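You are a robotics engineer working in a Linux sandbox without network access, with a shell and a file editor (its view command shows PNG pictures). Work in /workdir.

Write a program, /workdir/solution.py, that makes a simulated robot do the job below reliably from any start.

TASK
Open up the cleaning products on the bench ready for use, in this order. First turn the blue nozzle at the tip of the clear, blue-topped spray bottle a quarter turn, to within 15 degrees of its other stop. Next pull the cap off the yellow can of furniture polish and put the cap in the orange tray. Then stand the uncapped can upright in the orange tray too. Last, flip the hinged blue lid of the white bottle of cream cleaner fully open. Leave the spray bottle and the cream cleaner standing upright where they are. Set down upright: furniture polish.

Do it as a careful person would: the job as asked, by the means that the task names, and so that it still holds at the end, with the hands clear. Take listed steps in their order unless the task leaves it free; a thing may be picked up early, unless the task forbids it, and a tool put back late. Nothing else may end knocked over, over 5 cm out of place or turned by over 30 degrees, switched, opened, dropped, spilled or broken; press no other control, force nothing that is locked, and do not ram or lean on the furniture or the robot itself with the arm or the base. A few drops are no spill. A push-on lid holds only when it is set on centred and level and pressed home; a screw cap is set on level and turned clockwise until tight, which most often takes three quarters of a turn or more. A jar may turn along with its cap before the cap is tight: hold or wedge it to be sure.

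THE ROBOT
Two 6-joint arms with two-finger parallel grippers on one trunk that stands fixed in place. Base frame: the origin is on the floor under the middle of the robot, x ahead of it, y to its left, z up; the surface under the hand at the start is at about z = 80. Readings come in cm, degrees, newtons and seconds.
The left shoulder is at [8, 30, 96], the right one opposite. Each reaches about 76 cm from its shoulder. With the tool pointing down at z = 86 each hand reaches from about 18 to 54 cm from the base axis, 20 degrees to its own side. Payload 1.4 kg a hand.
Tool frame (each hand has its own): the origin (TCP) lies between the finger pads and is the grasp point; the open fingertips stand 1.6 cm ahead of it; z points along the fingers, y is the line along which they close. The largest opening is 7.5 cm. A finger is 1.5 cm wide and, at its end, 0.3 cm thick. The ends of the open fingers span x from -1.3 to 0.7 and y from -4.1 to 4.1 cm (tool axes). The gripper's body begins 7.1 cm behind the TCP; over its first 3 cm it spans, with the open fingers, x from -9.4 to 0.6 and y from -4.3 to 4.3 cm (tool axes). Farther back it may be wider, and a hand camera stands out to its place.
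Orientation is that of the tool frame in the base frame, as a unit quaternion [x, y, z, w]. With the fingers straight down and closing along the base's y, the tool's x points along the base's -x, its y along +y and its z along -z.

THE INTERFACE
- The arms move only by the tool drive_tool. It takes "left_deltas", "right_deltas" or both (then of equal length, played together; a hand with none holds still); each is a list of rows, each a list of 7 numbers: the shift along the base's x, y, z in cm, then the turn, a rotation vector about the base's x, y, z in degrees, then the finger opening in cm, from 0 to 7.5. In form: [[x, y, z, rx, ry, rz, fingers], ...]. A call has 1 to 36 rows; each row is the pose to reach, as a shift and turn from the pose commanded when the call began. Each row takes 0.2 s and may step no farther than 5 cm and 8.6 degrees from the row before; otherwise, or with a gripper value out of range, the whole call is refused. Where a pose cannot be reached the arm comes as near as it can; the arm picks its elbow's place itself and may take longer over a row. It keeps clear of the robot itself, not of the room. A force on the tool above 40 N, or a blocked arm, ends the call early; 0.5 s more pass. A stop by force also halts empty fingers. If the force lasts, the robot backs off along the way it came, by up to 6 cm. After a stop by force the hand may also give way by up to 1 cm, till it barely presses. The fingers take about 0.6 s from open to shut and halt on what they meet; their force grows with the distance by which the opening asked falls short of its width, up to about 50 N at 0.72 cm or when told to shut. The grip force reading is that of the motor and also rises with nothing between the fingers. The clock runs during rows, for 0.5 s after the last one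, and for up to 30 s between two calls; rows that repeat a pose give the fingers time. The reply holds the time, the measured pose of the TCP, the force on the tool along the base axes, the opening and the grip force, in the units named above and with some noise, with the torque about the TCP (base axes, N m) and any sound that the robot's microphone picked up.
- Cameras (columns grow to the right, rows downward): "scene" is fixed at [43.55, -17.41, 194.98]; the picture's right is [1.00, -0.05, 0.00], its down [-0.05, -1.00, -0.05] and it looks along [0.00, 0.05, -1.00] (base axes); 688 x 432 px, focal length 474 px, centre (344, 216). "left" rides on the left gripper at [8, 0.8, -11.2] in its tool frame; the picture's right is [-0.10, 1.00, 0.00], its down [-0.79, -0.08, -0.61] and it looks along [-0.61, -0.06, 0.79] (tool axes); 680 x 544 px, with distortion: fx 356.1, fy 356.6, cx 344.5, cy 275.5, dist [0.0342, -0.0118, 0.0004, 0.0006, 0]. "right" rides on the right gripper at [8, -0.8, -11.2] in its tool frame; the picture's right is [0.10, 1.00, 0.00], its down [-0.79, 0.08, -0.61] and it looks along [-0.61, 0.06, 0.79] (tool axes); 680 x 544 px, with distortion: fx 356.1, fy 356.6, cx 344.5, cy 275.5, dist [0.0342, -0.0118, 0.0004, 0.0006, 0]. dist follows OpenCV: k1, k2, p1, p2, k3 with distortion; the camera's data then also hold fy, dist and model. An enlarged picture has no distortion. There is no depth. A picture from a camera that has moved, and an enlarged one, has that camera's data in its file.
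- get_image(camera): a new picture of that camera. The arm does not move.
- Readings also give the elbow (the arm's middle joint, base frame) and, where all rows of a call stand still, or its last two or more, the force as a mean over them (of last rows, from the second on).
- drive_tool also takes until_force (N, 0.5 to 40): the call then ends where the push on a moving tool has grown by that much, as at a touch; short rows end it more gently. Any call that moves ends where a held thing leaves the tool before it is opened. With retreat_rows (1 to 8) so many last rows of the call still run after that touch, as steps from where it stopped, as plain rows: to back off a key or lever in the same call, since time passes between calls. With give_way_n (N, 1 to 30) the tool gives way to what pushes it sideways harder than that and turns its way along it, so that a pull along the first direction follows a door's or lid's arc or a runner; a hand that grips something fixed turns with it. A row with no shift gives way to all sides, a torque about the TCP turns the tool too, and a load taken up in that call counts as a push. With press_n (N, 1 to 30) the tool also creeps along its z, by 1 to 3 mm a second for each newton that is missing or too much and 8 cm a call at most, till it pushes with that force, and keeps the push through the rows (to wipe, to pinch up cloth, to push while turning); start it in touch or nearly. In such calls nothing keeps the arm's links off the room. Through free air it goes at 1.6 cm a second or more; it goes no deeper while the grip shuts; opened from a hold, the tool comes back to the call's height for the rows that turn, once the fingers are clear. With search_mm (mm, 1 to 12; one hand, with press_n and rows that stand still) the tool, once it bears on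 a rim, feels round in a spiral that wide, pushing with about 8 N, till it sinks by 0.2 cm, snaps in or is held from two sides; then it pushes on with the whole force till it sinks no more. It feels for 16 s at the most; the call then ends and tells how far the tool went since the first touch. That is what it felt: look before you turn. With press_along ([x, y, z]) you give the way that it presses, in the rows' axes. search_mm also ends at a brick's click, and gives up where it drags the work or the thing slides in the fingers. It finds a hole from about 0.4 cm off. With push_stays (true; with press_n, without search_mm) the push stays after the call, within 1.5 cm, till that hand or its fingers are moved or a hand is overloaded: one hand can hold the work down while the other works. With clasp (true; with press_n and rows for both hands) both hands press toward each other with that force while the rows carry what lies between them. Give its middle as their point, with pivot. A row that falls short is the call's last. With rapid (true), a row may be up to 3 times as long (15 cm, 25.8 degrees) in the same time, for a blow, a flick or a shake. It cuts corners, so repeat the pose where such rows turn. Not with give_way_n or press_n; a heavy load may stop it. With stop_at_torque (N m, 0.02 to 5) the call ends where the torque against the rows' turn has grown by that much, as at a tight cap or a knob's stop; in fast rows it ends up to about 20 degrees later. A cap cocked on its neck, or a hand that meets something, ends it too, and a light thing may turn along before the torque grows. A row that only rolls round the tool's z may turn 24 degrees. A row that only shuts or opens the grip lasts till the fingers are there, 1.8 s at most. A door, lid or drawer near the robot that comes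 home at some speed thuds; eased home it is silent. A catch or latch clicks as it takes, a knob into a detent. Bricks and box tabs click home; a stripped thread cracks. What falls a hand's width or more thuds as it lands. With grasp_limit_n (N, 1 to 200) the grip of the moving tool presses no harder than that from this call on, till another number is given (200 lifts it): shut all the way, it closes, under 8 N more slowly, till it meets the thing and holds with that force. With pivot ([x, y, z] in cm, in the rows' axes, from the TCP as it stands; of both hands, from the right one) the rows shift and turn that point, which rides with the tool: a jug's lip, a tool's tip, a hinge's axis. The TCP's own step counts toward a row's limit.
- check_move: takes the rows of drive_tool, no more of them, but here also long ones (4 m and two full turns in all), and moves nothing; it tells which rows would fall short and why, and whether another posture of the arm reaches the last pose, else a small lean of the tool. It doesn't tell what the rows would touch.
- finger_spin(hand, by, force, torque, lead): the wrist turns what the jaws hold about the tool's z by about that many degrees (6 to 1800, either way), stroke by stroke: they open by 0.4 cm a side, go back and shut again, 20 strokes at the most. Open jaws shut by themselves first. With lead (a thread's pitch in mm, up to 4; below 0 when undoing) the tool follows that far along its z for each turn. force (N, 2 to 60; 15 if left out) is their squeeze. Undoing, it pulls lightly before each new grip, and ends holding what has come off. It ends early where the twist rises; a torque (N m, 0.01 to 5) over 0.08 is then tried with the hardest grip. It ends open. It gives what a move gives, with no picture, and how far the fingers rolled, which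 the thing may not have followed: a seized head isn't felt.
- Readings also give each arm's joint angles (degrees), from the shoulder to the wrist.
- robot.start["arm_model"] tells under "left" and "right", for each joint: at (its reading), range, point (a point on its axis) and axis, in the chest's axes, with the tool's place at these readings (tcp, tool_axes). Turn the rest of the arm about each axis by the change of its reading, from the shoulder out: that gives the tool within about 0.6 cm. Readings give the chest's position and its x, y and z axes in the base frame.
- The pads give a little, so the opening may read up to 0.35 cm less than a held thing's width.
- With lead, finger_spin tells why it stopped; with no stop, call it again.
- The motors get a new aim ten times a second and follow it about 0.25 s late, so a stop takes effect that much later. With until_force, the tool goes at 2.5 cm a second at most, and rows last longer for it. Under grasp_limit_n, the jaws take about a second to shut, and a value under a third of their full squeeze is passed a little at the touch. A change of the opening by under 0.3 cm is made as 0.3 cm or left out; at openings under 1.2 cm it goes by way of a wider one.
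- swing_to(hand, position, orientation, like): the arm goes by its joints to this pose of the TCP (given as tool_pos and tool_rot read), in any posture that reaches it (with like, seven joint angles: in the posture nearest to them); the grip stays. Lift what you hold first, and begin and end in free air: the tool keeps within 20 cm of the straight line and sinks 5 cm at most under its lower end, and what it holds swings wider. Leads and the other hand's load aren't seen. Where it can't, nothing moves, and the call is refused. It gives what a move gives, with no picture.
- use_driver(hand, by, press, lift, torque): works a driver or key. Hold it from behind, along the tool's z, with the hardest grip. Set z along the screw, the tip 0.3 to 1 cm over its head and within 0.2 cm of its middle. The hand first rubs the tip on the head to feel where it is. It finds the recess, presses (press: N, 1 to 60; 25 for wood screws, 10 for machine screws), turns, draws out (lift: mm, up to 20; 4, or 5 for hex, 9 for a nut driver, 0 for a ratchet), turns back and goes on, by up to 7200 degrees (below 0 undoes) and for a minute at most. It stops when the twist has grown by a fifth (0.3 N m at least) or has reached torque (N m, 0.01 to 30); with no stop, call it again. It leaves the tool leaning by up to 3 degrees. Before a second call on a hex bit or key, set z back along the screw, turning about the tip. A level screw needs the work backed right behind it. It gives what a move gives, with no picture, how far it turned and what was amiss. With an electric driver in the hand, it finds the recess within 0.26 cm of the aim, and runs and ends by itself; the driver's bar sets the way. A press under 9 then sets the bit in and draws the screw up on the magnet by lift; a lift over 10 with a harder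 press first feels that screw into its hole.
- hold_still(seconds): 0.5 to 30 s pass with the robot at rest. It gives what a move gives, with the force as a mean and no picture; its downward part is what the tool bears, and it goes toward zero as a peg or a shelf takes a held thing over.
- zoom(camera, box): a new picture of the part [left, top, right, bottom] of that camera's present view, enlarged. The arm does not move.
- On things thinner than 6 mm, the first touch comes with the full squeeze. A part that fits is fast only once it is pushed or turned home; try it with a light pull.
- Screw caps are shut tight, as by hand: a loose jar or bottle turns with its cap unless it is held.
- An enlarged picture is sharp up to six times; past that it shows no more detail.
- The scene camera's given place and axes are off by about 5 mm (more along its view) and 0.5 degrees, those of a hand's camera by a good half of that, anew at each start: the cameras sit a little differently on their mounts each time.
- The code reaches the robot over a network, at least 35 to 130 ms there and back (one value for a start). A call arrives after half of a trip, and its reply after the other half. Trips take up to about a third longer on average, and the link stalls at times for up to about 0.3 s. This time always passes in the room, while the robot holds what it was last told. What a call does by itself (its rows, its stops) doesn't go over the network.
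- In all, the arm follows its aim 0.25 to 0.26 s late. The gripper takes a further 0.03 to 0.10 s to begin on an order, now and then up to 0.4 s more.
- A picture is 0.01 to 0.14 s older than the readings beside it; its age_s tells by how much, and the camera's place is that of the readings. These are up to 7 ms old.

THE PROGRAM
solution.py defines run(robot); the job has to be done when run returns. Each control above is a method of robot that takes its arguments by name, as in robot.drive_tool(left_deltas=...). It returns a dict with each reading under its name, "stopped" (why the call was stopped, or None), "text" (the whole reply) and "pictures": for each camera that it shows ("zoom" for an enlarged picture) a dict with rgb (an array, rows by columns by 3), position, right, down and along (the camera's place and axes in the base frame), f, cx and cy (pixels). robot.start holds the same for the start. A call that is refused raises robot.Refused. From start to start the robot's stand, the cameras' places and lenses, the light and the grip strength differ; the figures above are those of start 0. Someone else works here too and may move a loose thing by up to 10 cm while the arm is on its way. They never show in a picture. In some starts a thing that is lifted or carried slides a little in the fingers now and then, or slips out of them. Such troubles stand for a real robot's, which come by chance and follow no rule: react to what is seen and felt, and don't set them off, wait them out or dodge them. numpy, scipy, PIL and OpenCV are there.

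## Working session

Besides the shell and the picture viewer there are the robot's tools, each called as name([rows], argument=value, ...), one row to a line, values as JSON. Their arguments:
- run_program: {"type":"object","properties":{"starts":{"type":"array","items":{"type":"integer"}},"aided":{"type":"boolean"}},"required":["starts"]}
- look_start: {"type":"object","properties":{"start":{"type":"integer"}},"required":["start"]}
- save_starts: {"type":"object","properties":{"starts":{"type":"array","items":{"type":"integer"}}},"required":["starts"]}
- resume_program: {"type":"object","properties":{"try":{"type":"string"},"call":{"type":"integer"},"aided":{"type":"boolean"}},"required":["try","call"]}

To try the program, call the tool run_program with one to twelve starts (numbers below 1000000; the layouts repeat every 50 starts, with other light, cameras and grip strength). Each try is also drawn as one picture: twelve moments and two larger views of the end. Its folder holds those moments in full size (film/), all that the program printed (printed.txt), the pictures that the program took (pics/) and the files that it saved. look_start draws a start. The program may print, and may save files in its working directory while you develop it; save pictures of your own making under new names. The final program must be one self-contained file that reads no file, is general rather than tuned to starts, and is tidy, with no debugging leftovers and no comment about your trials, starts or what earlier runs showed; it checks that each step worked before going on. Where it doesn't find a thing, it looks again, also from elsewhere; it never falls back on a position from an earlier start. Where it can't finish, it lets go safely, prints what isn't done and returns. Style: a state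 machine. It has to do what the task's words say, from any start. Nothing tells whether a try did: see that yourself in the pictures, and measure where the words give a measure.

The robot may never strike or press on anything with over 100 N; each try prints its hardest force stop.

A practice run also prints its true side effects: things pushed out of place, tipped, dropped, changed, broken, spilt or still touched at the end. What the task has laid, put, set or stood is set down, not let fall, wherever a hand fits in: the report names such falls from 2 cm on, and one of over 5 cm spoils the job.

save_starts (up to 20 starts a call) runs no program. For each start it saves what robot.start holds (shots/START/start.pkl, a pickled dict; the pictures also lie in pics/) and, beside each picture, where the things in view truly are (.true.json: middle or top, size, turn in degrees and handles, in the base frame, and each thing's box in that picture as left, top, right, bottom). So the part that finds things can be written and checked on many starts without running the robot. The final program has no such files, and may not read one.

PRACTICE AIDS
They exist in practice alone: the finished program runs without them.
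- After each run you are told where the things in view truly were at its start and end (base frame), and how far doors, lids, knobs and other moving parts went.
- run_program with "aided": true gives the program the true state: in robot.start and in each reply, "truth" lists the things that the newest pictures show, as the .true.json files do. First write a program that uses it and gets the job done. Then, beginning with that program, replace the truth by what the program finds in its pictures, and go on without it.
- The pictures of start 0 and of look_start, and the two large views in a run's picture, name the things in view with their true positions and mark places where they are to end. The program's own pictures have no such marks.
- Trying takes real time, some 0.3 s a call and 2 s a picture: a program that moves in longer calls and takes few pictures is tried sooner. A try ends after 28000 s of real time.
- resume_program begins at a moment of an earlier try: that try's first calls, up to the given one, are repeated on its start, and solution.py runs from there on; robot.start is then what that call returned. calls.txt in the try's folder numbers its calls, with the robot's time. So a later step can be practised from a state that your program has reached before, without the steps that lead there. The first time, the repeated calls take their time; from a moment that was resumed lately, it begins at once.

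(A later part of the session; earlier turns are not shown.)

```bash
cd /workdir/src; cat d_arm.py e_bench.py; cat ed.py
```

```text
# ---------------------------------------------------------------- the arms

PALM_BULK = np.vstack([beads((x, -3.1, -8.6, 1.5), (x, 3.1, -8.6, 1.5)) for x in (-8, -5.6, -3.2, -0.8)]
                      + [beads((-4.45, 0, -11.5, 3.3), (-4.45, 0, -19, 3.3), (-9, 0, -16.5, 3.6)),
                         beads((0, 0, -11.5, 1.3), (6, 0, -12, 1.3), (8.3, 0, -12, 2.3))])
FINGER_BULK = np.vstack([beads((tip, 0.25, 1.35, 0.25), (waist, 0.4, -1.8, 0.4), (root, 1.1, -6.6, 1.1))
                         for tip, waist, root in ((0.45, 0.3, -0.4), (0, -1.4, -4.4), (-0.4, -3.2, -8.4))])
FINGER_SOLID = np.vstack([block((0.85, -0.7), (-0.15, 0.5), [1.8]), block((0.85, -9.4), (-0.15, 2.3), [-7.1])])
PALM_SOLID = np.vstack([block((0.6, -9.4), (-4.3, 4.3), (-7.1, -10)), block((-1.5, -12), (-3, 3), [-22])])
WIDE_OPEN = 7.5


class Arm:
    """One arm, steered in the base frame as the scene camera sees it."""
    DRAG = np.array([0.16, 0.45, 0.42, 0.34, 0.24, 0.2])     # how far friction holds each joint back
    NIMBLE = np.array([0.3, 0.1, 0.15, 1, 1, 0.01])          # each joint's part in a small correction
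    STIFFNESS = np.array([80.0, 80, 80, 10, 10, 10])         # N m per radian
    PLAY = np.array([0.15, 0.15, 0.15, 0.6, 0.6, 0.6])       # what joint offsets leave unexplained

    def __init__(self, rig, side):
        self.rig, self.side = rig, side
        start = rig.robot.start
        self.model, self.chest = start['arm_model'][side], np.array(start['chest position'])
        self.nominal = self.chain = Chain(self.model, self.chest)
        self.offset = np.zeros(6)      # true minus read joint angles
        self.shift = np.zeros(2)       # where the scene camera has the robot's base
        self.mount = np.zeros(3)       # the camera's error of place, in its own axes
        self.rub = np.zeros(6)         # the way each joint last moved
        self.sightings = {}
        self.opening = WIDE_OPEN
        self.held = None               # the thing it carries
        self.hold = None               # that thing's origin and axes, in the tool frame
        self.command = self.motors()
        self.lens = View(start['pictures'][side]), self.read_pose()

    def reading(self, name):
        return self.rig.readings[f'{self.side}_{name}']

    def read_pose(self):
        return np.array(self.reading('tool_pos')), Rotation.from_quat(self.reading('tool_rot')).as_matrix()

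    def motors(self):
        return self.nominal.solve(*self.read_pose(), np.array(self.reading('joint angles'))[self.chain.used])[0]

    def joints(self):
        return self.motors() + self.offset

    def pose(self):
        return self.chain.pose(self.joints())

    def solve(self, position, axes, guess=None):
        """Joint angles for a pose and their margin to the limits, below zero if out of reach."""
        joints, miss = self.chain.solve(position, axes, np.array([0.0, 20, 90, 0, 90, 0]) if guess is None else guess)
        return joints, self.chain.margin(joints - self.offset) if miss < 0.1 else -1 - miss

    def spheres(self, joints, opening=None):
        """The room that the arm takes: as it is, or else empty and with this opening."""
        position, axes, points, _ = self.chain.links(joints)
        finger = FINGER_BULK + [0, (self.reading('gripper_width') if opening is None else opening) / 2, 0, 0]
        load = [moved(self.held.bulk, *self.hold)] if self.held and opening is None else []
        hand = np.vstack([PALM_BULK, finger, finger * [1, -1, 1, 1]] + load)
        return np.vstack([moved(hand, position, axes), beads(*np.c_[points[2:5], [4, 3.6, 3.6]])])

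    def grips(self):
        """Whether the jaws are shut on something as wide as the can."""
        return self.opening == 0 and 4.6 < self.reading('gripper_width') < 6.4

    def note_hold(self, thing):
        position, axes = self.pose()
        self.hold = axes.T @ (thing.place - position), axes.T @ thing.axes

    def carried(self):
        """The state of what the hand carries."""
        position, axes = self.pose()
        return np.r_[position + axes @ self.hold[0], tilt(UP, axes @ self.hold[1][:, 2]), 0]

    def solids(self):
        """The two fingers and the palm as convex solids."""
        position, axes = self.pose()
        finger = FINGER_SOLID + [0, self.reading('gripper_width') / 2, 0]
        return [solid @ axes.T + position for solid in (finger, finger * [1, -1, 1], PALM_SOLID)]

    def flex(self, force, torque=(0, 0, 0)):
        """How far the command has to lead the joints for the tool to exert a force, and a torque in N m."""
        slope = self.chain.jacobian(self.joints())
        return np.degrees((np.degrees(slope[:3].T @ force) / 100 + slope[3:].T @ torque) / self.STIFFNESS)

    def burden(self):
        """For each joint, from -1 to 1, which way a heavy load pulls it."""
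        return np.clip(self.flex(-self.held.weight * UP) / 0.15, -1, 1) if self.held else np.zeros(6)

    def lead(self, path, allowance=1.0):
        """Commands that take the joints along a path, allowing for their present load and for friction.

        Under a heavy load they end by leaving friction to bear part of it, since a command that stays
        far ahead of the arm counts as a blockage.
        """
        now, burden = self.joints(), self.burden()
        drag = self.DRAG * np.where(np.abs(burden) > 0.5, 1.45, allowance)
        ahead, commands = self.command - now, []
        for joints in path:
            rub = np.clip(self.rub + (joints - now) / 0.15, -1, 1)
            ahead = ahead + drag * (rub - self.rub)
            self.rub, now = rub, joints
            commands.append(joints + ahead)
        if burden.any():
            rub, self.rub = self.rub, np.where(np.abs(burden) > 0.5, burden, self.rub)
            commands += [commands[-1]] * 2 + [commands[-1] + drag * (self.rub - rub)]
        return commands

    def halted(self):
        """The command that a stop leaves, from which a loaded arm has sagged."""
        weight = self.held.weight if self.held and self.grips() else 0
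        self.rub = self.burden() * (weight > 0)
        return self.motors() + self.flex(0.65 * weight * UP)

    def trace(self, poses):
        """Joint angles along these poses, from where the arm is."""
        path = [self.joints()]
        for position, axes in poses:
            joints, margin = self.solve(position, axes, path[-1])
            if margin < 0:
                raise Trouble(f'the {self.side} arm does not reach that far')
            path.append(joints)
        return path[1:]

    def follow(self, poses, **options):
        self.rig.drive({self: self.lead(self.trace(poses))}, **options)

    def line(self, position, axes=None, step=2.0, **options):
        """Go straight to a pose, so many cm a row."""
        start, start_axes = self.pose()
        swing = np.zeros(3) if axes is None else turn_of(axes @ start_axes.T)
        rows = 1 + int(max(np.linalg.norm(position - start) / step, np.linalg.norm(swing) / (2.5 * step)))
        self.follow([(start + (position - start) * t, turn(swing * t) @ start_axes)
                     for t in np.arange(1, rows + 1) / rows], **options)

    def settle(self, position, axes, within=0.15, step=2.0):
        """Go to a pose through free air and work off what friction leaves, mostly with the wrist."""
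        self.line(position, axes, step)
        for _ in range(5):
            joints, miss = self.joints(), position - self.pose()[0]
            if np.linalg.norm(miss) < within:
                return
            slope = self.chain.jacobian(joints)[:3] * self.NIMBLE
            nudge = self.NIMBLE * (slope.T @ np.linalg.solve(slope @ slope.T + 4e-4 * np.eye(3), miss))
            self.rig.drive({self: self.lead([joints + nudge], allowance=0.6)})
        if np.linalg.norm(position - self.pose()[0]) > within + 0.6:
            raise Trouble(f'the {self.side} hand does not get to its place')

    def exert(self, force, rows=1):
        """Stay in place against what the hand touches, and push with just this force."""
        self.rub = np.zeros(6)
        self.rig.drive({self: np.linspace(self.command, self.motors() + self.flex(force), rows + 1)[1:]})

    def grip(self, opening, rows=3, **options):
        """Move the fingers alone; returns the opening they come to."""
        self.opening = opening
        self.rig.drive({self: [self.command] * rows}, **options)
        return self.reading('gripper_width')

    def zoom(self, box=(0, 0, 680, 544)):
        view = self.rig.picture(self.side, list(box))
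        view.screens = self.rig.left.solids() + self.rig.right.solids()
        view.origin = view.origin + self.mount @ view.axes
        return view.carry(self.read_pose(), self.pose())

    def camera(self):
        """The hand camera's present place, as a view."""
        lens, pose = self.lens
        self.lens = lens.carry(pose, self.pose()), self.pose()
        return lens

    def look(self, points, spare):
        """An enlarged picture of these points."""
        return self.zoom(self.camera().box(points, spare))

    def align_camera(self):
        """Correct the camera's place by where it shows the open fingertips."""
        view = self.zoom([215, 130, 475, 338])
        position, axes = self.pose()
        tips = np.array([[0.55, -3.92, 1.55], [0.55, 3.92, 1.55]]) @ axes.T + position
        brightness, seen = view.rgb.max(2), []
        for column, row in view.pixel(tips).astype(int):
            corner = np.maximum([column - 70, row - 70], 0)
            window = brightness[corner[1]:corner[1] + 170, corner[0]:corner[0] + 140]
            dark = patches(window < (np.median(window[:20]) + np.percentile(window, 8)) / 2, 100)
            if not dark:
                return
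            seen.append(corner + dark[0][dark[0][:, 1] <= dark[0][:, 1].min() + 6].mean(0))
        fit = least_squares(lambda shift: (view.pixel(tips - shift @ view.axes) - seen).ravel(), np.zeros(3))
        if np.abs(fit.x).max() < 1.5 and np.abs(fit.fun).max() < 7:
            self.mount = self.mount + fit.x

    def calibrate(self, thing, state, covariance):
        """Fit joint offsets and base shift to all sightings so far; returns this one as they now place it."""
        known = np.r_[self.offset, self.shift]
        slope = np.c_[self.chain.jacobian(self.joints(), state[:3]), np.eye(6, 2)]
        error = slope @ known - (state[:6] - thing.anchor[:6])
        self.sightings.setdefault(thing.anchor, []).append((slope, error, covariance[:6, :6] + np.diag(self.PLAY ** 2)))
        information, pull = np.diag(np.r_[np.full(6, 2.5), 1.3, 1.3] ** -2), np.zeros(8)
        for anchor, group in self.sightings.items():
            slopes, errors, covariances = zip(*group)
            noise = np.kron(np.ones((len(group),) * 2), np.diag(np.square(anchor[6:]))) + block_diag(*covariances)
            weighted = np.linalg.solve(noise, np.vstack(slopes)).T
            information += weighted @ np.vstack(slopes)
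            pull += weighted @ np.hstack(errors)
        fitted = np.linalg.solve(information, pull)
        self.offset, self.shift = fitted[:6], fitted[6:]
        self.chain = Chain(self.model, self.chest + [*self.shift, 0])
        return state + np.r_[slope @ (fitted - known), 0]


class Rig:
    """The robot: its latest readings, its two arms and its cameras."""

    def __init__(self, robot):
        self.robot, self.readings = robot, robot.start
        self.gains = {camera: colour_gains(picture['rgb']) for camera, picture in robot.start['pictures'].items()}
        self.left, self.right = Arm(self, 'left'), Arm(self, 'right')
        self.arms = self.left, self.right

    def picture(self, camera, box=None):
        reply = self.robot.get_image(camera=camera) if box is None else self.robot.zoom(camera=camera, box=box)
        if 'left_tool_pos' in reply:
            self.readings = reply
        return View(reply['pictures'][camera if box is None else 'zoom'], self.gains[camera])

    def overhead(self, box=None):
        return self.picture('scene', box)

    def drive(self, commands, **options):
        """Play lists of joint commands, one row each, split further where a step would be too long."""
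        arms = list(commands)
        stretch = 3 if options.get('rapid') else 1
        rows = [np.array([arm.command for arm in arms])]
        for goal in np.stack([commands[arm] for arm in arms], 1):
            pairs = [(arm.nominal.pose(a), arm.nominal.pose(b)) for arm, a, b in zip(arms, rows[-1], goal)]
            size = max(max(np.linalg.norm(a[0] - b[0]) / 4.2, np.linalg.norm(turn_of(a[1] @ b[1].T)) / 7.2) for a, b in pairs)
            rows += list(np.linspace(rows[-1], goal, 2 + int(size / stretch))[1:])
        for first in range(1, len(rows), 36):
            batch, deltas = np.array(rows[first:first + 36]), {}
            for k, arm in enumerate(arms):
                start, start_axes = arm.nominal.pose(arm.command)
                deltas[f'{arm.side}_deltas'] = [np.r_[position - start, turn_of(axes @ start_axes.T), arm.opening].tolist()
                                                for position, axes in map(arm.nominal.pose, batch[:, k])]
            self.readings = self.robot.drive_tool(**deltas, **options)
            stopped = self.readings['stopped']
            for k, arm in enumerate(arms):
                arm.command = arm.halted() if stopped else batch[-1, k]
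            if stopped:
                raise Trouble(f'a move was stopped: {stopped}')


# ---------------------------------------------------------------- finding things and ways among them

class Bench:
    """The things on the bench, how to find them and how to move the arms among them."""
    PARKED = {'left': ([28, 48, 108], tool(40, 25)), 'right': ([31, -42, 108], tool(-25, 25))}
    LOOKOUTS = {'left': ([26, 24, 112], tool(-8, 54)), 'right': ([26, -24, 112], tool(8, 54))}
    CONVINCING = 0.6      # the share of an outline that has to fit where a thing is not known to be

    def __init__(self, rig):
        self.rig = rig
        self.spray = Thing('spray bottle', SPRAY, SPRAY_BULK, (1, 30), [standing(26.4, range(0, 360, 10))], yaw=10)
        self.can = Thing('can', CAPPED_CAN, np.vstack([CAN_BULK, CAP_BULK]), (2, 140), [standing(19)], weight=2.7)
        self.cream = Thing('cream cleaner', FLIP_TOP, CREAM_BULK, (3, 50), [standing(21, range(-60, 61, 10))], yaw=10)
        self.tray = Thing('tray', TRAY, TRAY_BULK, (120, 900), [standing(5.3, range(-75, 91, 15))], yaw=12)
        self.cap = Thing('cap', CAP, CAP_BULK, (6, 60), wobble=5,
                         stances=[standing(2.6), leaning(CAN_RADIUS, 90, range(0, 180, 15)), tumbled(7), tumbled(19.5)])
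        self.things = [self.spray, self.can, self.cream, self.tray]
        self.loose = []       # things that may stand or lie anywhere
        self.floor = None     # spots in the tray, in its own frame, with the bare room around each

    def part_can(self):
        """From now on the can and its cap are two things."""
        can, cap = self.can, self.cap
        can.shape, can.bulk = OPEN_CAN, CAN_BULK
        can.stances += [leaning(CAN_RADIUS, 90, range(0, 360, 10))]
        cap.state, cap.lost = can.state.copy(), False
        self.things.append(cap)
        self.loose = [can, cap]

    def crowns(self, cap, can):
        """Whether a cap in the one state sits on a can in the other."""
        return stands(can) and np.linalg.norm((cap - can)[:3] / [2.5, 2.5, 6]) < 1

    def capped(self):
        """Whether the cap is on the can, be it still or again."""
        return not self.loose or self.cap in self.resting() and self.crowns(self.cap.state, self.can.state)

    def resting(self, but=()):
        """The things that have been seen and are in neither hand."""
        carried = [arm.held for arm in self.rig.arms]
        return [thing for thing in self.things if thing.state is not None and thing not in (*but, *carried)]

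    def screened(self, view, thing):
        """The view, told of what may hide part of a loose thing."""
        if thing in self.loose:
            others = [other.shape.points(other.state) for other in self.loose if other is not thing and not other.lost]
            view.screens = view.screens + others + [wall @ self.tray.axes.T + self.tray.place for wall in TRAY_WALLS]
        return view

    def leads(self, thing, whole):
        """Lists of guesses at a thing's state, one for each likely patch of its colour and way of resting."""
        shape, options = thing.shape, []
        for patch, stances in itertools.product(patches(whole.tint(shape.colour)[1], 12), thing.stances):
            guesses = thing.guesses(stances, whole, patch.mean(0))
            middle = shape.points(guesses[0]).mean(0)
            near = min(np.linalg.norm(middle - arm.chain.points[1]) for arm in self.rig.arms) < 86
            near &= thing.state is None or np.linalg.norm((middle - thing.place)[:2]) < 40
            if near and whole.depth(middle) > 10 and thing.patch[0] < len(patch) / whole.scale(middle) ** 2 < thing.patch[1]:
                options.append((shape.search(whole, guesses, 5)[0][0], guesses))
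        return [guesses for _, guesses in sorted(options, key=lambda option: -option[0])[:4 * len(thing.stances)]]

    def plausible(self, thing, state, view, doubt):
        """Whether the thing can be in this state, given the picture and the other things."""
        others = [other for other in self.things if other is not thing and other.state is not None and not other.lost]
        if thing is self.cap:
            if view.sample('yellow', ring(1.7, 0) @ view.axes + state[:3]).mean() < 0.5:
                return False
            others = [other for other in others if other is not self.can or not self.crowns(state, other.state)]
        return view.shows(thing.shape.points(state)) > 0.55 and all(
            gap(thing.spheres(state), other.spheres()) > -1.5 - doubt / 2 for other in others)

    def examine(self, thing, guesses, whole, zoom, doubt):
        """How well the thing fits near these guesses in an enlarged picture, and its state there."""
        shape, lean = thing.shape, doubt + (8 if thing is self.cap or not stands(guesses[0]) else 0)
        likely = guesses + [state for _, state, _ in shape.search(whole, guesses, 6)[:6]]
        view = self.screened(zoom(whole.box(np.vstack([shape.points(state) for state in likely]), 2)), thing)
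        for state, quality, _ in shape.fit(view, guesses, 6, [6, 6, max(doubt, 1.5), lean, lean, thing.yaw, 0.01]):
            if self.plausible(thing, state, view, doubt):
                return quality, state
        return 0.0, None

    def spot(self, thing, whole, zoom, doubt):
        """The thing's state as a camera shows it, or None; doubt is that about the camera's aim."""
        best = 0.0, None
        if thing.state is not None and whole.shows(thing.shape.points(thing.state)) > 0.5:
            best = self.examine(thing, [thing.state], whole, zoom, doubt)
        for guesses in self.leads(thing, whole) if best[0] < self.CONVINCING + 0.1 * thing.lost else []:
            best = max(best, self.examine(thing, guesses, whole, zoom, doubt), key=lambda fit: fit[0])
            if best[0] > self.CONVINCING + 0.1:
                break
        return best[1] if best[0] > self.CONVINCING else None

    def note(self, thing, state, doubt):
        thing.state, thing.anchor, thing.lost = state, None, False
        if thing not in self.loose or thing is self.can and thing.stands and not self.in_tray(thing):
            thing.put(state, doubt)
        else:
            state[2] += max(0, BENCH - thing.shape.points(state)[:, 2].min())

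    def scan(self, things, arm=None):
        """Look for things from above, or with an arm's camera; returns those that do not show."""
        zoom, doubt = (arm.zoom, 2.5) if arm else (self.rig.overhead, 0.3)
        whole, unseen = zoom(), []
        for thing in things:
            state = self.spot(thing, whole, zoom, doubt)
            if state is None:
                unseen.append(thing)
                continue
            self.note(thing, state, doubt)
            if thing is self.tray and self.floor is None:
                self.map_tray(zoom(whole.box(TRAY.points(state), 1)), state)
        return unseen

    def seek(self, things):
        """Look for things once more from above, then with each hand's camera."""
        things = things and self.scan(things)
        for arm in self.rig.arms:
            if things:
                self.travel(arm, arm.solve(*self.LOOKOUTS[arm.side])[0])
                things = self.scan(things, arm)
                self.park(arm)

    def confirm(self):
        """Make sure from above, as far as the arms let it be seen, that nobody has moved anything."""
        whole, shifted = self.rig.overhead(), []
        for thing in self.resting(but=[self.can] if self.in_tray(self.can) else []):
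            leeway = 1 + 2 * (thing.anchor[6] if thing.anchor else 1)
            match, state, _ = thing.shape.search(whole, [thing.state], 5)[0]
            if match < 0.3 or np.linalg.norm((state - thing.state)[:2]) > leeway:
                state = self.spot(thing, whole, self.rig.overhead, 0.3)
            if state is not None and np.linalg.norm((state - thing.state)[:2]) > leeway:
                self.note(thing, state, 0.3)
                shifted.append(thing.name)
        if shifted:
            raise Trouble(f'the {" and the ".join(shifted)} moved')

    def map_tray(self, view, state):
        """Find the bare part of the tray's floor; what lies in the tray shows by its pattern."""
        grid = block(np.arange(-11.5, 11.6, 0.25), np.arange(-9.25, 9.3, 0.25), [-4.9]).reshape(93, 75, 3)
        pixels = view.pixel(grid @ Shape.axes(state).T + state[:3]).astype(np.float32) - 0.5
        floor = cv2.remap(view.rgb, pixels[..., 0], pixels[..., 1], cv2.INTER_LINEAR, borderMode=cv2.BORDER_REFLECT)
        green = floor[..., 1]
        pattern = cv2.blur(np.abs(green - cv2.GaussianBlur(green, (0, 0), 2)), (5, 5)) / np.median(floor[..., 0])
        covered = cv2.morphologyEx((pattern > 0.02).astype(np.uint8), cv2.MORPH_OPEN, np.ones((13, 13)),
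                                   borderType=cv2.BORDER_CONSTANT, borderValue=0)
        bare = np.ones(green.shape, np.uint8)
        for patch in patches(covered, 300):
            cv2.fillConvexPoly(bare, cv2.convexHull(patch.astype(np.int32)), 0)
        room = cv2.distanceTransform(np.pad(bare, 1), cv2.DIST_L2, 5)[1:-1, 1:-1] / 4
        self.floor = np.c_[grid[2::4, 1::4].reshape(-1, 3), room[2::4, 1::4].ravel()]

    def tray_spots(self):
        return moved(self.floor, self.tray.place, self.tray.axes)

    def bench_spots(self):
        """Spots of the bench between the things that stand on it, in the same form as those of the tray."""
        corners = np.array([thing.place for thing in (self.spray, self.cream, self.tray) if thing.state is not None])
        middles = np.vstack([np.linspace(a, b, 15) for a, b in itertools.product(corners, corners)])
        spots = np.unique(np.round(np.vstack([middles - [x, 0, 0] for x in (0, 4, 8)]) / 2) * 2, axis=0)
        spots = spots[(np.abs((spots - self.tray.place) @ self.tray.axes)[:, :2] > [13.5, 11.3]).any(1)]
        return np.c_[spots[:, :2], np.full((len(spots), 2), [BENCH, np.inf])]

    def in_tray(self, thing):
        if thing not in self.loose or thing not in self.resting() or thing.lost:
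            return False
        offset = (thing.spheres()[:, :3].mean(0) - self.tray.place) @ self.tray.axes
        return abs(offset[0]) < 11 and abs(offset[1]) < 9

    def sight(self, arm, thing, slack=3.0, twist=4.0, angles=None):
        """Measure a thing with an arm's camera.

        It is expected within about slack cm and twist degrees of its state; angles are guesses
        at its moving part's angle, if that is unknown.
        """
        expected = thing.state * [1, 1, 1, 0, 0, 1, 1] if thing.anchor else thing.state
        sightline, twist = thing.place - arm.camera().origin, twist * thing.wobble
        tries = itertools.product((0, -0.08, 0.08) if slack > 2 else [0], (0, -1.5, 1.5) if twist > 2 else [0], angles or [expected[6]])
        guesses = [np.r_[expected[:6] + np.r_[sightline * stretch, unit(sightline) * twist * roll], angle] for stretch, roll, angle in tries]
        view = arm.look(np.vstack([thing.shape.points(guess) for guess in guesses[:len(angles or [0])]]), 1 + slack)
        view = self.screened(view, thing)
        spread = [slack, slack, slack, twist, twist, max(twist, 2.5), 60 if angles else 0.01]
        state, quality, covariance = thing.shape.fit(view, guesses, 1.5 + slack, spread, expected)[0]
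        thing.lost = quality < thing.shape.enough or np.linalg.norm(state[:3] - thing.place) > 1 + 1.4 * slack
        if thing.lost:
            raise Trouble(f'the {thing.name} is not where it was')
        if thing is not self.spray:
            state[5], covariance[5, 5] = expected[5], 90 ** 2
        thing.state = arm.calibrate(thing, state, covariance) if thing.anchor else state
        if thing is not self.spray:
            thing.state[5] = expected[5]

    def resight(self, arm, thing, angles=None):
        """Measure again what this arm has just seen."""
        self.sight(arm, thing, 0.5, 1.2, angles)

    def obstacles(self, arm, but=()):
        """Spheres of the things and of the other arm."""
        return np.vstack([thing.spheres() for thing in self.resting(but)]
                         + [other.spheres(other.joints()) for other in self.rig.arms if other not in (arm, *but)])

    @staticmethod
    def rate(arm, poses, obstacles, opening):
        """How good a run of poses is: the least of its clearance in cm and of its weighted other margins."""
        worst, joints = np.inf, None
        for pose in poses:
            joints, margin = arm.solve(*pose, joints)
            if margin < 3:
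                return -np.inf
            spheres = arm.spheres(joints, opening)
            worst = min(worst, margin / 3, gap(spheres, obstacles), 4 * ((spheres[:, 2] - spheres[:, 3]).min() - BENCH))
        return worst

    @staticmethod
    def clearance(spheres, obstacles):
        return min(gap(spheres, obstacles), (spheres[:, 2] - spheres[:, 3]).min() - BENCH)

    def travel(self, arm, goal, wanted=3.5):
        """Go to these joint angles by the shortest of some ways that keeps clear of everything."""
        if np.abs(goal - arm.joints()).max() < 2:
            return
        self.confirm()
        start, obstacles = arm.joints(), self.obstacles(arm)

        def room(joints):
            return self.clearance(arm.spheres(joints), obstacles)

        def detours(joints):
            position, axes = arm.chain.pose(joints)
            inward = unit((arm.chain.points[1] - position) * [1, 1, 0])
            shifts = [UP * up - unit(axes[:, 2] * [1, 1, 0]) * back + inward * draw for up, back, draw in
                      ((6, 0, 0), (0, 6, 0), (7, 7, 0), (15, 4, 4), (4, 4, 12), (15, 4, 14), (25, 0, 15))]
            solved = [arm.solve(position + shift, axes, joints) for shift in shifts]
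            return [joints] + [via for via, margin in solved if margin > 2]

        def length(route):
            return sum(np.abs(b - a).max() for a, b in zip(route, route[1:]))

        ends = room(start), room(goal)
        routes = [(start, a, b, goal) for a, b in itertools.product(detours(start), detours(goal))]
        for distance in (wanted, 1.0):
            for route in sorted(routes, key=length):
                path = np.vstack([np.linspace(a, b, 1 + int(np.ceil(np.abs(b - a).max() / 3)))[1:]
                                  for a, b in zip(route, route[1:])])
                steps = np.arange(len(path))
                need = np.minimum(distance, np.minimum(ends[0] + 0.15 * steps, ends[1] + 0.15 * steps[::-1]) - 0.3)
                if all(room(joints) >= least for joints, least in zip(path, need)):
                    self.rig.drive({arm: arm.lead(path)})
                    self.confirm()
                    return
        raise Trouble(f'no clear way for the {arm.side} arm')

    def park(self, arm):
        self.travel(arm, arm.solve(*self.PARKED[arm.side])[0])

def sub(f,a,b):
    s=open(f).read(); assert a in s,(f,a); open(f,'w').write(s.replace(a,b))
def between(f,a,b,new):
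    s=open(f).read(); i=s.index(a); j=s.index(b,i); open(f,'w').write(s[:i]+new+s[j:])
```

```bash
cd /workdir; ls runs | tail -20; cat dev/brief.py; cat dev/last.sh; cat dev/first.py
```

```text
043_start649
043_start664
044_start1101
044_start1207
044_start1313
044_start1419
044_start1525
044_start1631
044_start1737
044_start1843
044_start1949
044_start2054
044_start2160
044_start2266
045_start10003
045_start11005
045_start12001
045_start13009
045_start6009
045_start6020
import sys,re,glob,subprocess
n=int(sys.argv[1]) if len(sys.argv)>1 else 1
for d in subprocess.check_output(['/workdir/dev/last.sh',str(n)],text=True).split():
    L=open(d+'/out.txt').read().split('\n'); out=[]
    for l in L:
        if l.startswith('STATE'):
            if 'SURVEY' not in l and 'PREPARE' not in l: out.append('|'+l[6:])
        elif l.startswith('  read') or l.startswith('  look'): out.append(l.split()[1])
        elif l.startswith('align') and 'True' not in l: out.append('ALIGNFAIL')
        elif l.startswith(('Could','Not','The','Trace','  File','  STOPPED','  SAID','DEV')) or 'Error' in l:
            if 'pop' not in l: out.append('<'+l.strip()[:130]+'>')
    q={}
    for l in L:
        m=re.match(r'  fit\d+ (\w+) (left|right) q (\S+) .* d ',l)
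        if m: q[m[1]]=min(q.get(m[1],1),float(m[3]))
    print(d.split('/')[-1],' '.join(out),'minq',' '.join(f'{k[:6]}:{v}' for k,v in q.items()))
    lead=[float(l.split()[2]) for l in L if l.startswith('  LEAD')]
    if lead: print('    leads',len(lead),max(lead))
#!/bin/sh
ls -d /workdir/runs/*_start* | sort -V | tail -${1:-1}
import glob,re,numpy as np
rows=[]
for p in sorted(glob.glob('/workdir/runs/0[34]*/out.txt')):
    seen={}
    for l in open(p):
        m=re.match(r'  fit\d+ (\w+) (left|right) q (\S+) .* d \[(.*)\]',l)
        if m and (m[1],m[2]) not in seen:
            d=np.array(m[4].split(),float); first=not any(k[1]==m[2] for k in seen); seen[m[1],m[2]]=1
            rows.append((first,m[1],m[2],np.linalg.norm(d[:3]),np.linalg.norm(d[3:5]),float(m[3]),p.split('/')[-2]))
for key in sorted({r[:3] for r in rows}):
    R=[r for r in rows if r[:3]==key]; D=np.array([r[3] for r in R]); A=np.array([r[4] for r in R])
    print(key,len(R),'mean %.1f'%D.mean(),np.sort(D)[-4:].round(1),'lean',np.sort(A)[-3:].round(1),'minq',min(r[5] for r in R))
```

```bash
cd /workdir; d=$(ls -d runs/*start13009* | tail -1); ls $d | head -20; grep -v "settle\|PULL\|  cal" $d/out.txt | cut -c1-220 | head -150
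```

```text
calls.txt
film
film.png
fit00.jpg
fit01.jpg
fit02.jpg
fit03.jpg
fit04.jpg
fit05.jpg
fit06.jpg
fit07.jpg
fit08.jpg
fit09.jpg
fit10.jpg
fit11.jpg
fit12.jpg
fit13.jpg
fit14.jpg
fit15.jpg
fit16.jpg
DEV mode 13 /workdir/runs/045_start13009
STATE PREPARE
align True [-0.21  0.07  0.33]
align True [-0.13  0.    0.32]
STATE SURVEY
   T noz=[55.0, 0.4, 106.4]/0.0 spr=[55.0, -5.0, 90.7]/0 can=[42.0, 11.0, 89.7]/0 cap=[42.0, 11.0, 99.0]/0 flip=[52.0, -29.0, 101.0]/-0.0 cream=[52.0, -29.0, 90.3]/0 tray=[48.0, 30.0, 82.6]/0
  fit0 SPRAY scene q 0.29 [ 51.45 -33.01 106.41  -0.    -0.   240.46   0.  ]
  fit1 SPRAY scene q 0.70 [ 57.     1.34 106.03  -0.    -0.02  89.82  -0.  ]
  fit2 CAPPED_CAN scene q 0.68 [44.03 11.9  98.8  -0.03 -0.51 -0.    0.  ]
  fit3 CAPPED_CAN scene q 0.46 [ 77.69 -22.82  98.82  -0.02   0.     0.     0.  ]
  fit4 FLIP_TOP scene q 0.80 [ 53.87 -28.21 100.55   0.01   0.     0.43  -0.  ]
  fit5 TRAY scene q 0.79 [50.3  30.88 85.39 -0.01 -0.13 -0.05  0.  ]
  plan_landing (array([39.02592762,  3.90117336, 80.        ]), np.float64(-5.0000058722062235))
  fit6 SPRAY scene q 0.72 [ 57.     1.38 105.94  -0.    -0.04  89.83  -0.  ]
  fit7 SPRAY scene q 0.72 [ 57.     1.38 105.95  -0.    -0.04  89.83  -0.  ]
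  fit8 CAPPED_CAN left q 0.91 [43.76 11.18 98.64  7.26  0.58 -0.01  0.  ] d [-0.26 -0.72 -0.36  7.26  0.58 -0.01  0.  ]
  fit9 CAPPED_CAN left q 0.89 [43.88 11.75 99.11  0.24  0.15  0.01  0.  ] d [-0.14 -0.11  0.    0.24  0.15  0.01  0.  ]
  fit10 CAPPED_CAN left q 0.90 [43.81 11.77 99.05  0.    0.36  0.03  0.  ] d [-0.19 -0.06 -0.03  0.    0.36  0.03  0.  ]
  sinkage -0.3
  fit11 CAPPED_CAN left q 0.72 [43.87 11.78 99.16  0.07  0.49  0.01  0.  ] d [-0.06 -0.05  0.07  0.05  0.23  0.01  0.  ]
  check_hold [43.9 11.8 99.2  0.1  0.5 -0.   0. ]
   T can=[42.0, 10.9, 89.8]/0 cap=[42.0, 10.9, 99.0]/0
  sinkage 2.2
  fit12 CAPPED_CAN left q 0.48 [ 44.57  11.98 105.43   0.29  -0.03  -0.1    0.  ] d [ 0.78  0.12  1.01  1.03  0.22 -0.1   0.  ]
  check_hold [ 43.8  11.9 104.4  -0.7  -0.2   0.    0. ]
   T can=[42.7, 11.1, 91.3]/3 cap=[43.1, 11.0, 100.5]/3
Could not pull the cap off the can: the can has slid down in the fingers.
STATE UNLOAD
   T
  sinkage -0.0
  fit13 CAPPED_CAN left q 0.48 [ 44.6   11.98 105.44   0.31   0.09  -0.1    0.  ] d [ 0.81  0.11  1.02  1.05  0.34 -0.1   0.  ]
  check_hold [ 43.8  11.9 104.4  -0.7  -0.2   0.    0. ]
   T
  plan_landing (array([43.7884659 , 11.86325414, 80.        ]), np.float64(11.563235520944817))
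  LEAD left 3.18
  LEAD left 5.36
  LEAD left 7.46
  LEAD left 9.49
  STOPPED stopped in row 4 (left hand): the arm was blocked; the commanded pose is now the measured one
Could not empty the hands: a move was stopped: stopped in row 4 (left hand): the arm was blocked; the commanded pose is now the measured one.
STATE RECOVER
   T can=[43.5, 10.7, 89.8]/0 cap=[43.4, 10.7, 99.0]/0
STATE SURVEY
   T
  fit14 SPRAY scene q 0.72 [ 57.     1.38 105.94  -0.    -0.04  89.85  -0.  ]
  fit15 FLIP_TOP scene q 0.82 [ 53.87 -28.21 100.53   0.01   0.     0.49  -0.  ]
  fit16 TRAY scene q 0.68 [50.3  30.89 85.37  0.   -0.14  0.02  0.  ]
STATE UNCAP
   T
  plan_pull [55, -45]
  fit17 SPRAY scene q 0.72 [ 57.     1.38 105.95  -0.    -0.04  89.84  -0.  ]
  fit18 SPRAY scene q 0.72 [ 57.     1.38 105.94  -0.    -0.04  89.84  -0.  ]
  fit19 CAPPED_CAN left q 0.96 [45.49 11.6  98.79 -0.47 -1.04  0.1   0.  ] d [ 1.7  -0.27 -5.62  0.27 -0.79  0.1   0.  ]
Could not pull the cap off the can: the can is not where it was.
STATE RECOVER
   T can=[43.6, 10.7, 89.7]/0 cap=[43.6, 10.7, 99.0]/0
Could not let go and draw back: the left arm does not reach that far.
STATE RECOVER
   T
STATE SURVEY
   T
  fit20 SPRAY scene q 0.72 [ 57.     1.38 105.94  -0.    -0.04  89.84  -0.  ]
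  fit21 CAPPED_CAN scene q 0.60 [45.62 11.61 98.83 -0.01 -0.27  0.    0.  ]
  fit22 CAPPED_CAN scene q 0.68 [45.61 11.64 98.75 -0.04 -0.51 -0.    0.  ]
Could not look the bench over: the can moved.
STATE RECOVER
   T
STATE SURVEY
   T
  fit23 SPRAY scene q 0.71 [ 57.     1.38 105.93  -0.    -0.04  89.83  -0.  ]
  fit24 SPRAY scene q 0.72 [ 57.     1.38 105.95  -0.    -0.04  89.84  -0.  ]
  fit25 SPRAY scene q 0.72 [ 57.     1.38 105.94  -0.    -0.04  89.85  -0.  ]
  fit26 CAPPED_CAN scene q 0.68 [45.61 11.63 98.77 -0.03 -0.52  0.    0.  ]
  fit27 FLIP_TOP scene q 0.81 [ 53.87 -28.21 100.55   0.01   0.     0.54  -0.  ]
  fit28 TRAY scene q 0.76 [50.3  30.87 85.4  -0.01 -0.17 -0.06  0.  ]
STATE UNCAP
   T
  plan_pull [55, -55]
  fit29 SPRAY scene q 0.72 [ 57.     1.38 105.94  -0.    -0.04  89.84  -0.  ]
  fit30 SPRAY scene q 0.72 [ 57.     1.39 105.93  -0.    -0.04  89.84  -0.  ]
  fit31 CAPPED_CAN left q 0.84 [45.28 11.43 98.87 -1.1  -1.22  0.1   0.  ] d [-0.34 -0.2  -0.13 -1.1  -1.22  0.1   0.  ]
  fit32 SPRAY scene q 0.73 [ 57.     1.38 105.94  -0.    -0.04  89.84  -0.  ]
  fit33 SPRAY scene q 0.72 [ 57.     1.38 105.95  -0.    -0.04  89.83  -0.  ]
  fit34 CAPPED_CAN right q 0.70 [ 42.04  10.96 103.     4.06   0.26   0.2    0.  ] d [-3.43 -0.61  4.14  4.06  0.26  0.2   0.  ]
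Could not pull the cap off the can: the can is not where it was.
STATE RECOVER
   T
STATE SURVEY
   T
  fit35 SPRAY scene q 0.72 [ 57.     1.38 105.95  -0.    -0.04  89.83  -0.  ]
  fit36 SPRAY scene q 0.72 [ 57.     1.38 105.94  -0.    -0.04  89.84  -0.  ]
  fit37 SPRAY scene q 0.71 [ 57.     1.38 105.96  -0.    -0.04  89.84  -0.  ]
  fit38 SPRAY scene q 0.71 [ 57.     1.37 105.96  -0.    -0.04  89.84  -0.  ]
  fit39 SPRAY scene q 0.73 [ 57.     1.38 105.95  -0.    -0.04  89.84  -0.  ]
  fit40 CAPPED_CAN scene q 0.72 [45.55 12.24 97.48 -0.79 -1.02 -0.    0.  ]
  fit41 FLIP_TOP scene q 0.80 [ 53.87 -28.21 100.54   0.01   0.     0.47  -0.  ]
  fit42 TRAY scene q 0.76 [50.3  30.87 85.4  -0.01 -0.17 -0.07  0.  ]
STATE UNCAP
   T
  plan_pull [55, -55]
  fit43 SPRAY scene q 0.72 [ 57.     1.38 105.94  -0.    -0.04  89.83  -0.  ]
  fit44 SPRAY scene q 0.72 [ 57.     1.38 105.96  -0.    -0.04  89.83  -0.  ]
  fit45 CAPPED_CAN left q 0.84 [45.49 11.54 98.91 -1.02 -1.13  0.02  0.  ] d [-0.06 -0.7  -0.09 -1.02 -1.13  0.02  0.  ]
  fit46 SPRAY scene q 0.72 [ 57.     1.38 105.95  -0.    -0.04  89.84  -0.  ]
  fit47 SPRAY scene q 0.72 [ 57.     1.39 105.93  -0.    -0.04  89.84  -0.  ]
  fit48 CAPPED_CAN right q 0.73 [ 42.1   10.92 102.98   4.2    0.31   0.38   0.  ] d [-3.4  -0.89  4.05  4.2   0.31  0.38  0.  ]
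Could not pull the cap off the can: the can is not where it was.
STATE RECOVER
   T
STATE SURVEY
   T
  fit49 SPRAY scene q 0.72 [ 57.     1.38 105.95  -0.    -0.04  89.83  -0.  ]
  fit50 SPRAY scene q 0.72 [ 57.     1.39 105.93  -0.    -0.04  89.83  -0.  ]
  fit51 SPRAY scene q 0.71 [ 57.     1.38 105.95  -0.    -0.04  89.84  -0.  ]
  fit52 SPRAY scene q 0.72 [ 57.     1.38 105.95  -0.    -0.04  89.83  -0.  ]
  fit53 SPRAY scene q 0.71 [ 57.     1.38 105.94  -0.    -0.04  89.84  -0.  ]
  fit54 CAPPED_CAN scene q 0.74 [45.55 12.19 97.58 -0.66 -0.88 -0.    0.  ]
  fit55 FLIP_TOP scene q 0.81 [ 53.87 -28.21 100.53   0.01   0.     0.45  -0.  ]
  fit56 TRAY scene q 0.76 [50.3  30.87 85.4  -0.01 -0.17 -0.07  0.  ]
STATE UNCAP
   T
  plan_pull [55, -55]
  fit57 SPRAY scene q 0.72 [ 57.     1.38 105.93  -0.    -0.04  89.85  -0.  ]
  fit58 SPRAY scene q 0.73 [ 57.     1.39 105.93  -0.    -0.04  89.83  -0.  ]
  fit59 CAPPED_CAN left q 0.85 [45.47 11.81 98.91 -0.97 -0.92  0.05  0.  ] d [-0.08 -0.39 -0.09 -0.97 -0.92  0.05  0.  ]
  fit60 SPRAY scene q 0.72 [ 57.     1.38 105.94  -0.    -0.04  89.84  -0.  ]
  fit61 SPRAY scene q 0.73 [ 57.     1.38 105.93  -0.    -0.04  89.85  -0.  ]
  fit62 CAPPED_CAN right q 0.72 [ 42.05  10.94 102.96   4.31   0.26   0.02   0.  ] d [-3.44 -0.97  4.05  4.31  0.26  0.02  0.  ]
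Could not pull the cap off the can: the can is not where it was.
STATE RECOVER
   T
STATE SURVEY
   T
  fit63 SPRAY scene q 0.73 [ 57.     1.39 105.93  -0.    -0.04  89.84  -0.  ]
  fit64 SPRAY scene q 0.72 [ 57.     1.39 105.93  -0.    -0.04  89.84  -0.  ]
  fit65 SPRAY scene q 0.72 [ 57.     1.38 105.94  -0.    -0.04  89.85  -0.  ]
  fit66 SPRAY scene q 0.72 [ 57.     1.38 105.95  -0.    -0.04  89.84  -0.  ]
  fit67 SPRAY scene q 0.73 [ 57.     1.38 105.94  -0.    -0.04  89.84  -0.  ]
  fit68 CAPPED_CAN scene q 0.74 [45.56 12.17 97.63 -0.64 -0.86 -0.    0.  ]
  fit69 FLIP_TOP scene q 0.81 [ 53.87 -28.21 100.55   0.01   0.     0.53  -0.  ]
  fit70 TRAY scene q 0.76 [50.3  30.87 85.4  -0.01 -0.17 -0.07  0.  ]
STATE UNCAP
   T
  plan_pull [55, -55]
  fit71 SPRAY scene q 0.72 [ 57.     1.38 105.93  -0.    -0.04  89.84  -0.  ]
  fit72 SPRAY scene q 0.73 [ 57.     1.38 105.94  -0.    -0.04  89.83  -0.  ]
  fit73 CAPPED_CAN left q 0.84 [45.52 11.91 98.94 -1.06 -0.92 -0.09  0.  ] d [-0.04 -0.26 -0.06 -1.06 -0.92 -0.09  0.  ]
  fit74 SPRAY scene q 0.72 [ 57.     1.38 105.95  -0.    -0.04  89.83  -0.  ]
  fit75 SPRAY scene q 0.72 [ 57.     1.38 105.95  -0.    -0.04  89.83  -0.  ]
  fit76 CAPPED_CAN right q 0.72 [ 42.06  10.95 103.01   4.26   0.29   0.34   0.  ] d [-3.46 -1.02  4.07  4.26  0.29  0.34  0.  ]
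```

```bash
cd /workdir; python3 dev/first.py; cat src/t20.py; cat src/off.py; cat src/refit.py; cat src/t26.py src/t27.py
```

```text
(False, 'CAP', 'left') 59 mean 0.2 [0.8 1.  1.  2. ] lean [4.9 5.  5.7] minq 0.61
(False, 'CAPPED_CAN', 'left') 45 mean 0.6 [1.4 1.4 1.5 1.7] lean [1.9 2.3 2.5] minq 0.83
(False, 'CAPPED_CAN', 'right') 45 mean 1.0 [1.2 1.2 1.4 1.5] lean [0.7 0.8 1. ] minq 0.72
(False, 'FLIP_TOP', 'right') 38 mean 0.4 [0.8 0.9 1.  1. ] lean [0.6 0.6 0.6] minq 0.87
(False, 'OPEN_CAN', 'left') 6 mean 1.0 [1.  1.  1.1 1.9] lean [1.2 1.4 1.6] minq 0.75
(False, 'OPEN_CAN', 'right') 59 mean 0.2 [0.2 0.2 0.3 0.3] lean [0.9 0.9 1.3] minq 0.58
(True, 'CAPPED_CAN', 'left') 24 mean 1.6 [2.4 2.4 2.5 2.6] lean [4.5 5.2 7.3] minq 0.77
(True, 'CAPPED_CAN', 'right') 24 mean 2.2 [3.4 3.4 3.4 5.4] lean [4.4 4.6 5.8] minq 0.53
(True, 'SPRAY', 'left') 45 mean 1.4 [2.  2.1 2.2 3.4] lean [5.2 6.  7.8] minq 0.92
(True, 'SPRAY', 'right') 45 mean 1.9 [3.2 3.3 3.4 3.4] lean [7.5 7.5 7.5] minq 0.72
import os; os.environ['OPENBLAS_NUM_THREADS']='1'
exec(open('/workdir/src/refit.py').read().split("if __name__")[0])
rng=np.random.default_rng(0); name=sys.argv[1]; sh=globals()[name]
tot={}
for run in sys.argv[2:]:
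    F=load(run); seen=set()
    for k,f in enumerate(F):
        if f['name']!=name or f['prior'] is None or f['spread'][0]<2 or f['v'].camera in seen: continue
        seen.add(f['v'].camera); v=f['v']; row=[]
        solid=sh.solid; ref=sh.fit(v,f['guesses'],f['radius'],f['spread'],f['prior'])[0]
        for t in range(4):
            d=np.r_[unit(rng.normal(size=3))*2.5,0,0,0,0]+np.r_[(ref[0]-f['prior'])[:3],0,0,0,0]
            for s in {None,solid}:
                sh.solid=s
                o=sh.fit(v,[g+d for g in f['guesses']],f['radius'],f['spread'],f['prior']+d)[0]
                e=np.linalg.norm((o[0]-ref[0])[:3]); tot.setdefault((v.camera,s),[]).append(e<0.6)
                if e>0.6: row.append(f'{s}:{e:.1f}/q{o[1]:.2f}')
        print(run,k,v.camera,'q %.2f->%.2f'%(f['out'][1],ref[1]),'moved %.1f'%np.linalg.norm((ref[0]-f['out'][0])[:3]),*row)
print({k:(sum(v),len(v)) for k,v in tot.items()})
import pickle,sys
for f in ('a_geo','b_vis','c_things','d_arm','e_bench','f_job'): exec(open(f'/workdir/src/{f}.py').read())
np.set_printoptions(suppress=True, linewidth=200)
class Fake:
    def __init__(s,n=0): s.start=pickle.load(open(f'/workdir/shots/{n}/start.pkl','rb'))
def world(dx,dy,n=0):
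    rig=Rig(Fake(n)); b=Bench(rig)
    for t,(x,y,yaw) in zip(b.things,((60,-9.6,90),(47,1,0),(57,-39,0),(53,20,0))): t.put(np.array([x+dx,y+dy,0,0,0,yaw,0.]))
    return rig,b
exec(open('/workdir/src/off.py').read())
import os
def load(run):
    F=pickle.load(open(f'/workdir/runs/{run}/fits.pkl','rb'))
    for f in F:
        v=View.__new__(View); v.__dict__.update(f['view']); v.rgb=v.rgb.astype(np.float32); f['v']=v
    return F
def overlay(shape,view,state,name):
    im = view.rgb.clip(0,255).astype(np.uint8); a, b, t, n = shape.contour(view, state); P = shape.points(state)
    for u in view.pixel(P[a] + t * (P[b] - P[a])): cv2.circle(im, (int(u[0] * 16 - 8), int(u[1] * 16 - 8)), 14, (0, 255, 0), -1, cv2.LINE_AA, 4)
    cv2.imwrite(name, im[..., ::-1])
if __name__=='__main__':
    F=load(sys.argv[1])
    for j,k in enumerate(map(int,sys.argv[2:])):
        f=F[k]; sh=globals()[f['name']]; o=sh.fit(f['v'],f['guesses'],f['radius'],f['spread'],f.get("prior"))[0]
        print(k,f['name'],'q %.2f -> %.2f'%(f['out'][1],o[1]),f['out'][0].round(2),o[0].round(2), None if o[2] is None else np.sqrt(np.diag(o[2])).round(2)); overlay(sh,f['v'],o[0],f'/workdir/pics/r{j}.png')
exec(open('/workdir/src/off.py').read())
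import json,glob
from PIL import Image
def test(run,show=False):
    out=[]
    for side,n in (('left','005'),('right','010')):
        p=f'{run}/pics/{n}_zoom'
        try: pic=json.load(open(p+'.json'))
        except Exception: continue
        pic['rgb']=np.array(Image.open(p+'.png').convert('RGB')); view=View(pic)
        s=1 if side=='left' else -1
        C=np.array([[-.1*s,1,0],[-.79,-.08*s,-.61],[-.61,-.06*s,.79]]); u,_,vt=np.linalg.svd(C); C=u@vt
        axes=view.axes.T@C; position=view.origin-axes@[8,.8*s,-11.2]
        tips = np.array([[0.55, -3.92, 1.55], [0.55, 3.92, 1.55]]) @ axes.T + position
        brightness, seen = view.rgb.max(2), []
        for column, row in view.pixel(tips).astype(int):
            corner = np.maximum([column - 70, row - 70], 0)
            window = brightness[corner[1]:corner[1] + 170, corner[0]:corner[0] + 140]
            dark = patches(window < (np.median(window[:20]) + np.percentile(window, 8)) / 2, 100)
            seen.append(corner + dark[0][dark[0][:, 1] <= dark[0][:, 1].min() + 6].mean(0))
        fit = least_squares(lambda shift: (view.pixel(tips - shift @ view.axes) - seen).ravel(), np.zeros(3))
        out.append(f'{fit.x.round(2)} r{np.abs(fit.fun).max():.1f}')
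        if show: print(view.pixel(tips).round(),np.round(seen))
    return out
print(test('/workdir/runs/044_start1525',True))
for r in sorted(glob.glob('/workdir/runs/044*')): print(r[-4:],*test(r),[l[6:].strip() for l in open(r+'/out.txt') if l.startswith('align')][0])
import os; os.environ['OPENBLAS_NUM_THREADS']='1'
exec(open('/workdir/src/refit.py').read().split("if __name__")[0])
rng=np.random.default_rng(0)
for run in ('044_start1419','041_start677','041_start636','044_start1313'):
    for k,f in enumerate(load(run)):
        if f['name']=='SPRAY' and f['view']['camera']=='right' and f['out'][1]<0.86:
            row=[]
            for plain in (0,0.15,0.3):
                SPRAY.plain=plain
                o=SPRAY.fit(f['v'],f['guesses'],f['radius'],f['spread'],f['prior'])[0]
                g=o[0]+np.r_[unit(rng.normal(size=3)*[1,1,1])*3,0,0,0,0]; w=SPRAY.refine(f['v'],g,g,f['spread'])
                row.append('q%.2f d%.2f wrong%.2f/%.1f'%(o[1],np.linalg.norm((o[0]-f['out'][0])[:3]),w[1],np.linalg.norm((w[0]-o[0])[:3])))
            print(run,k,*row,sep=' | ')
```

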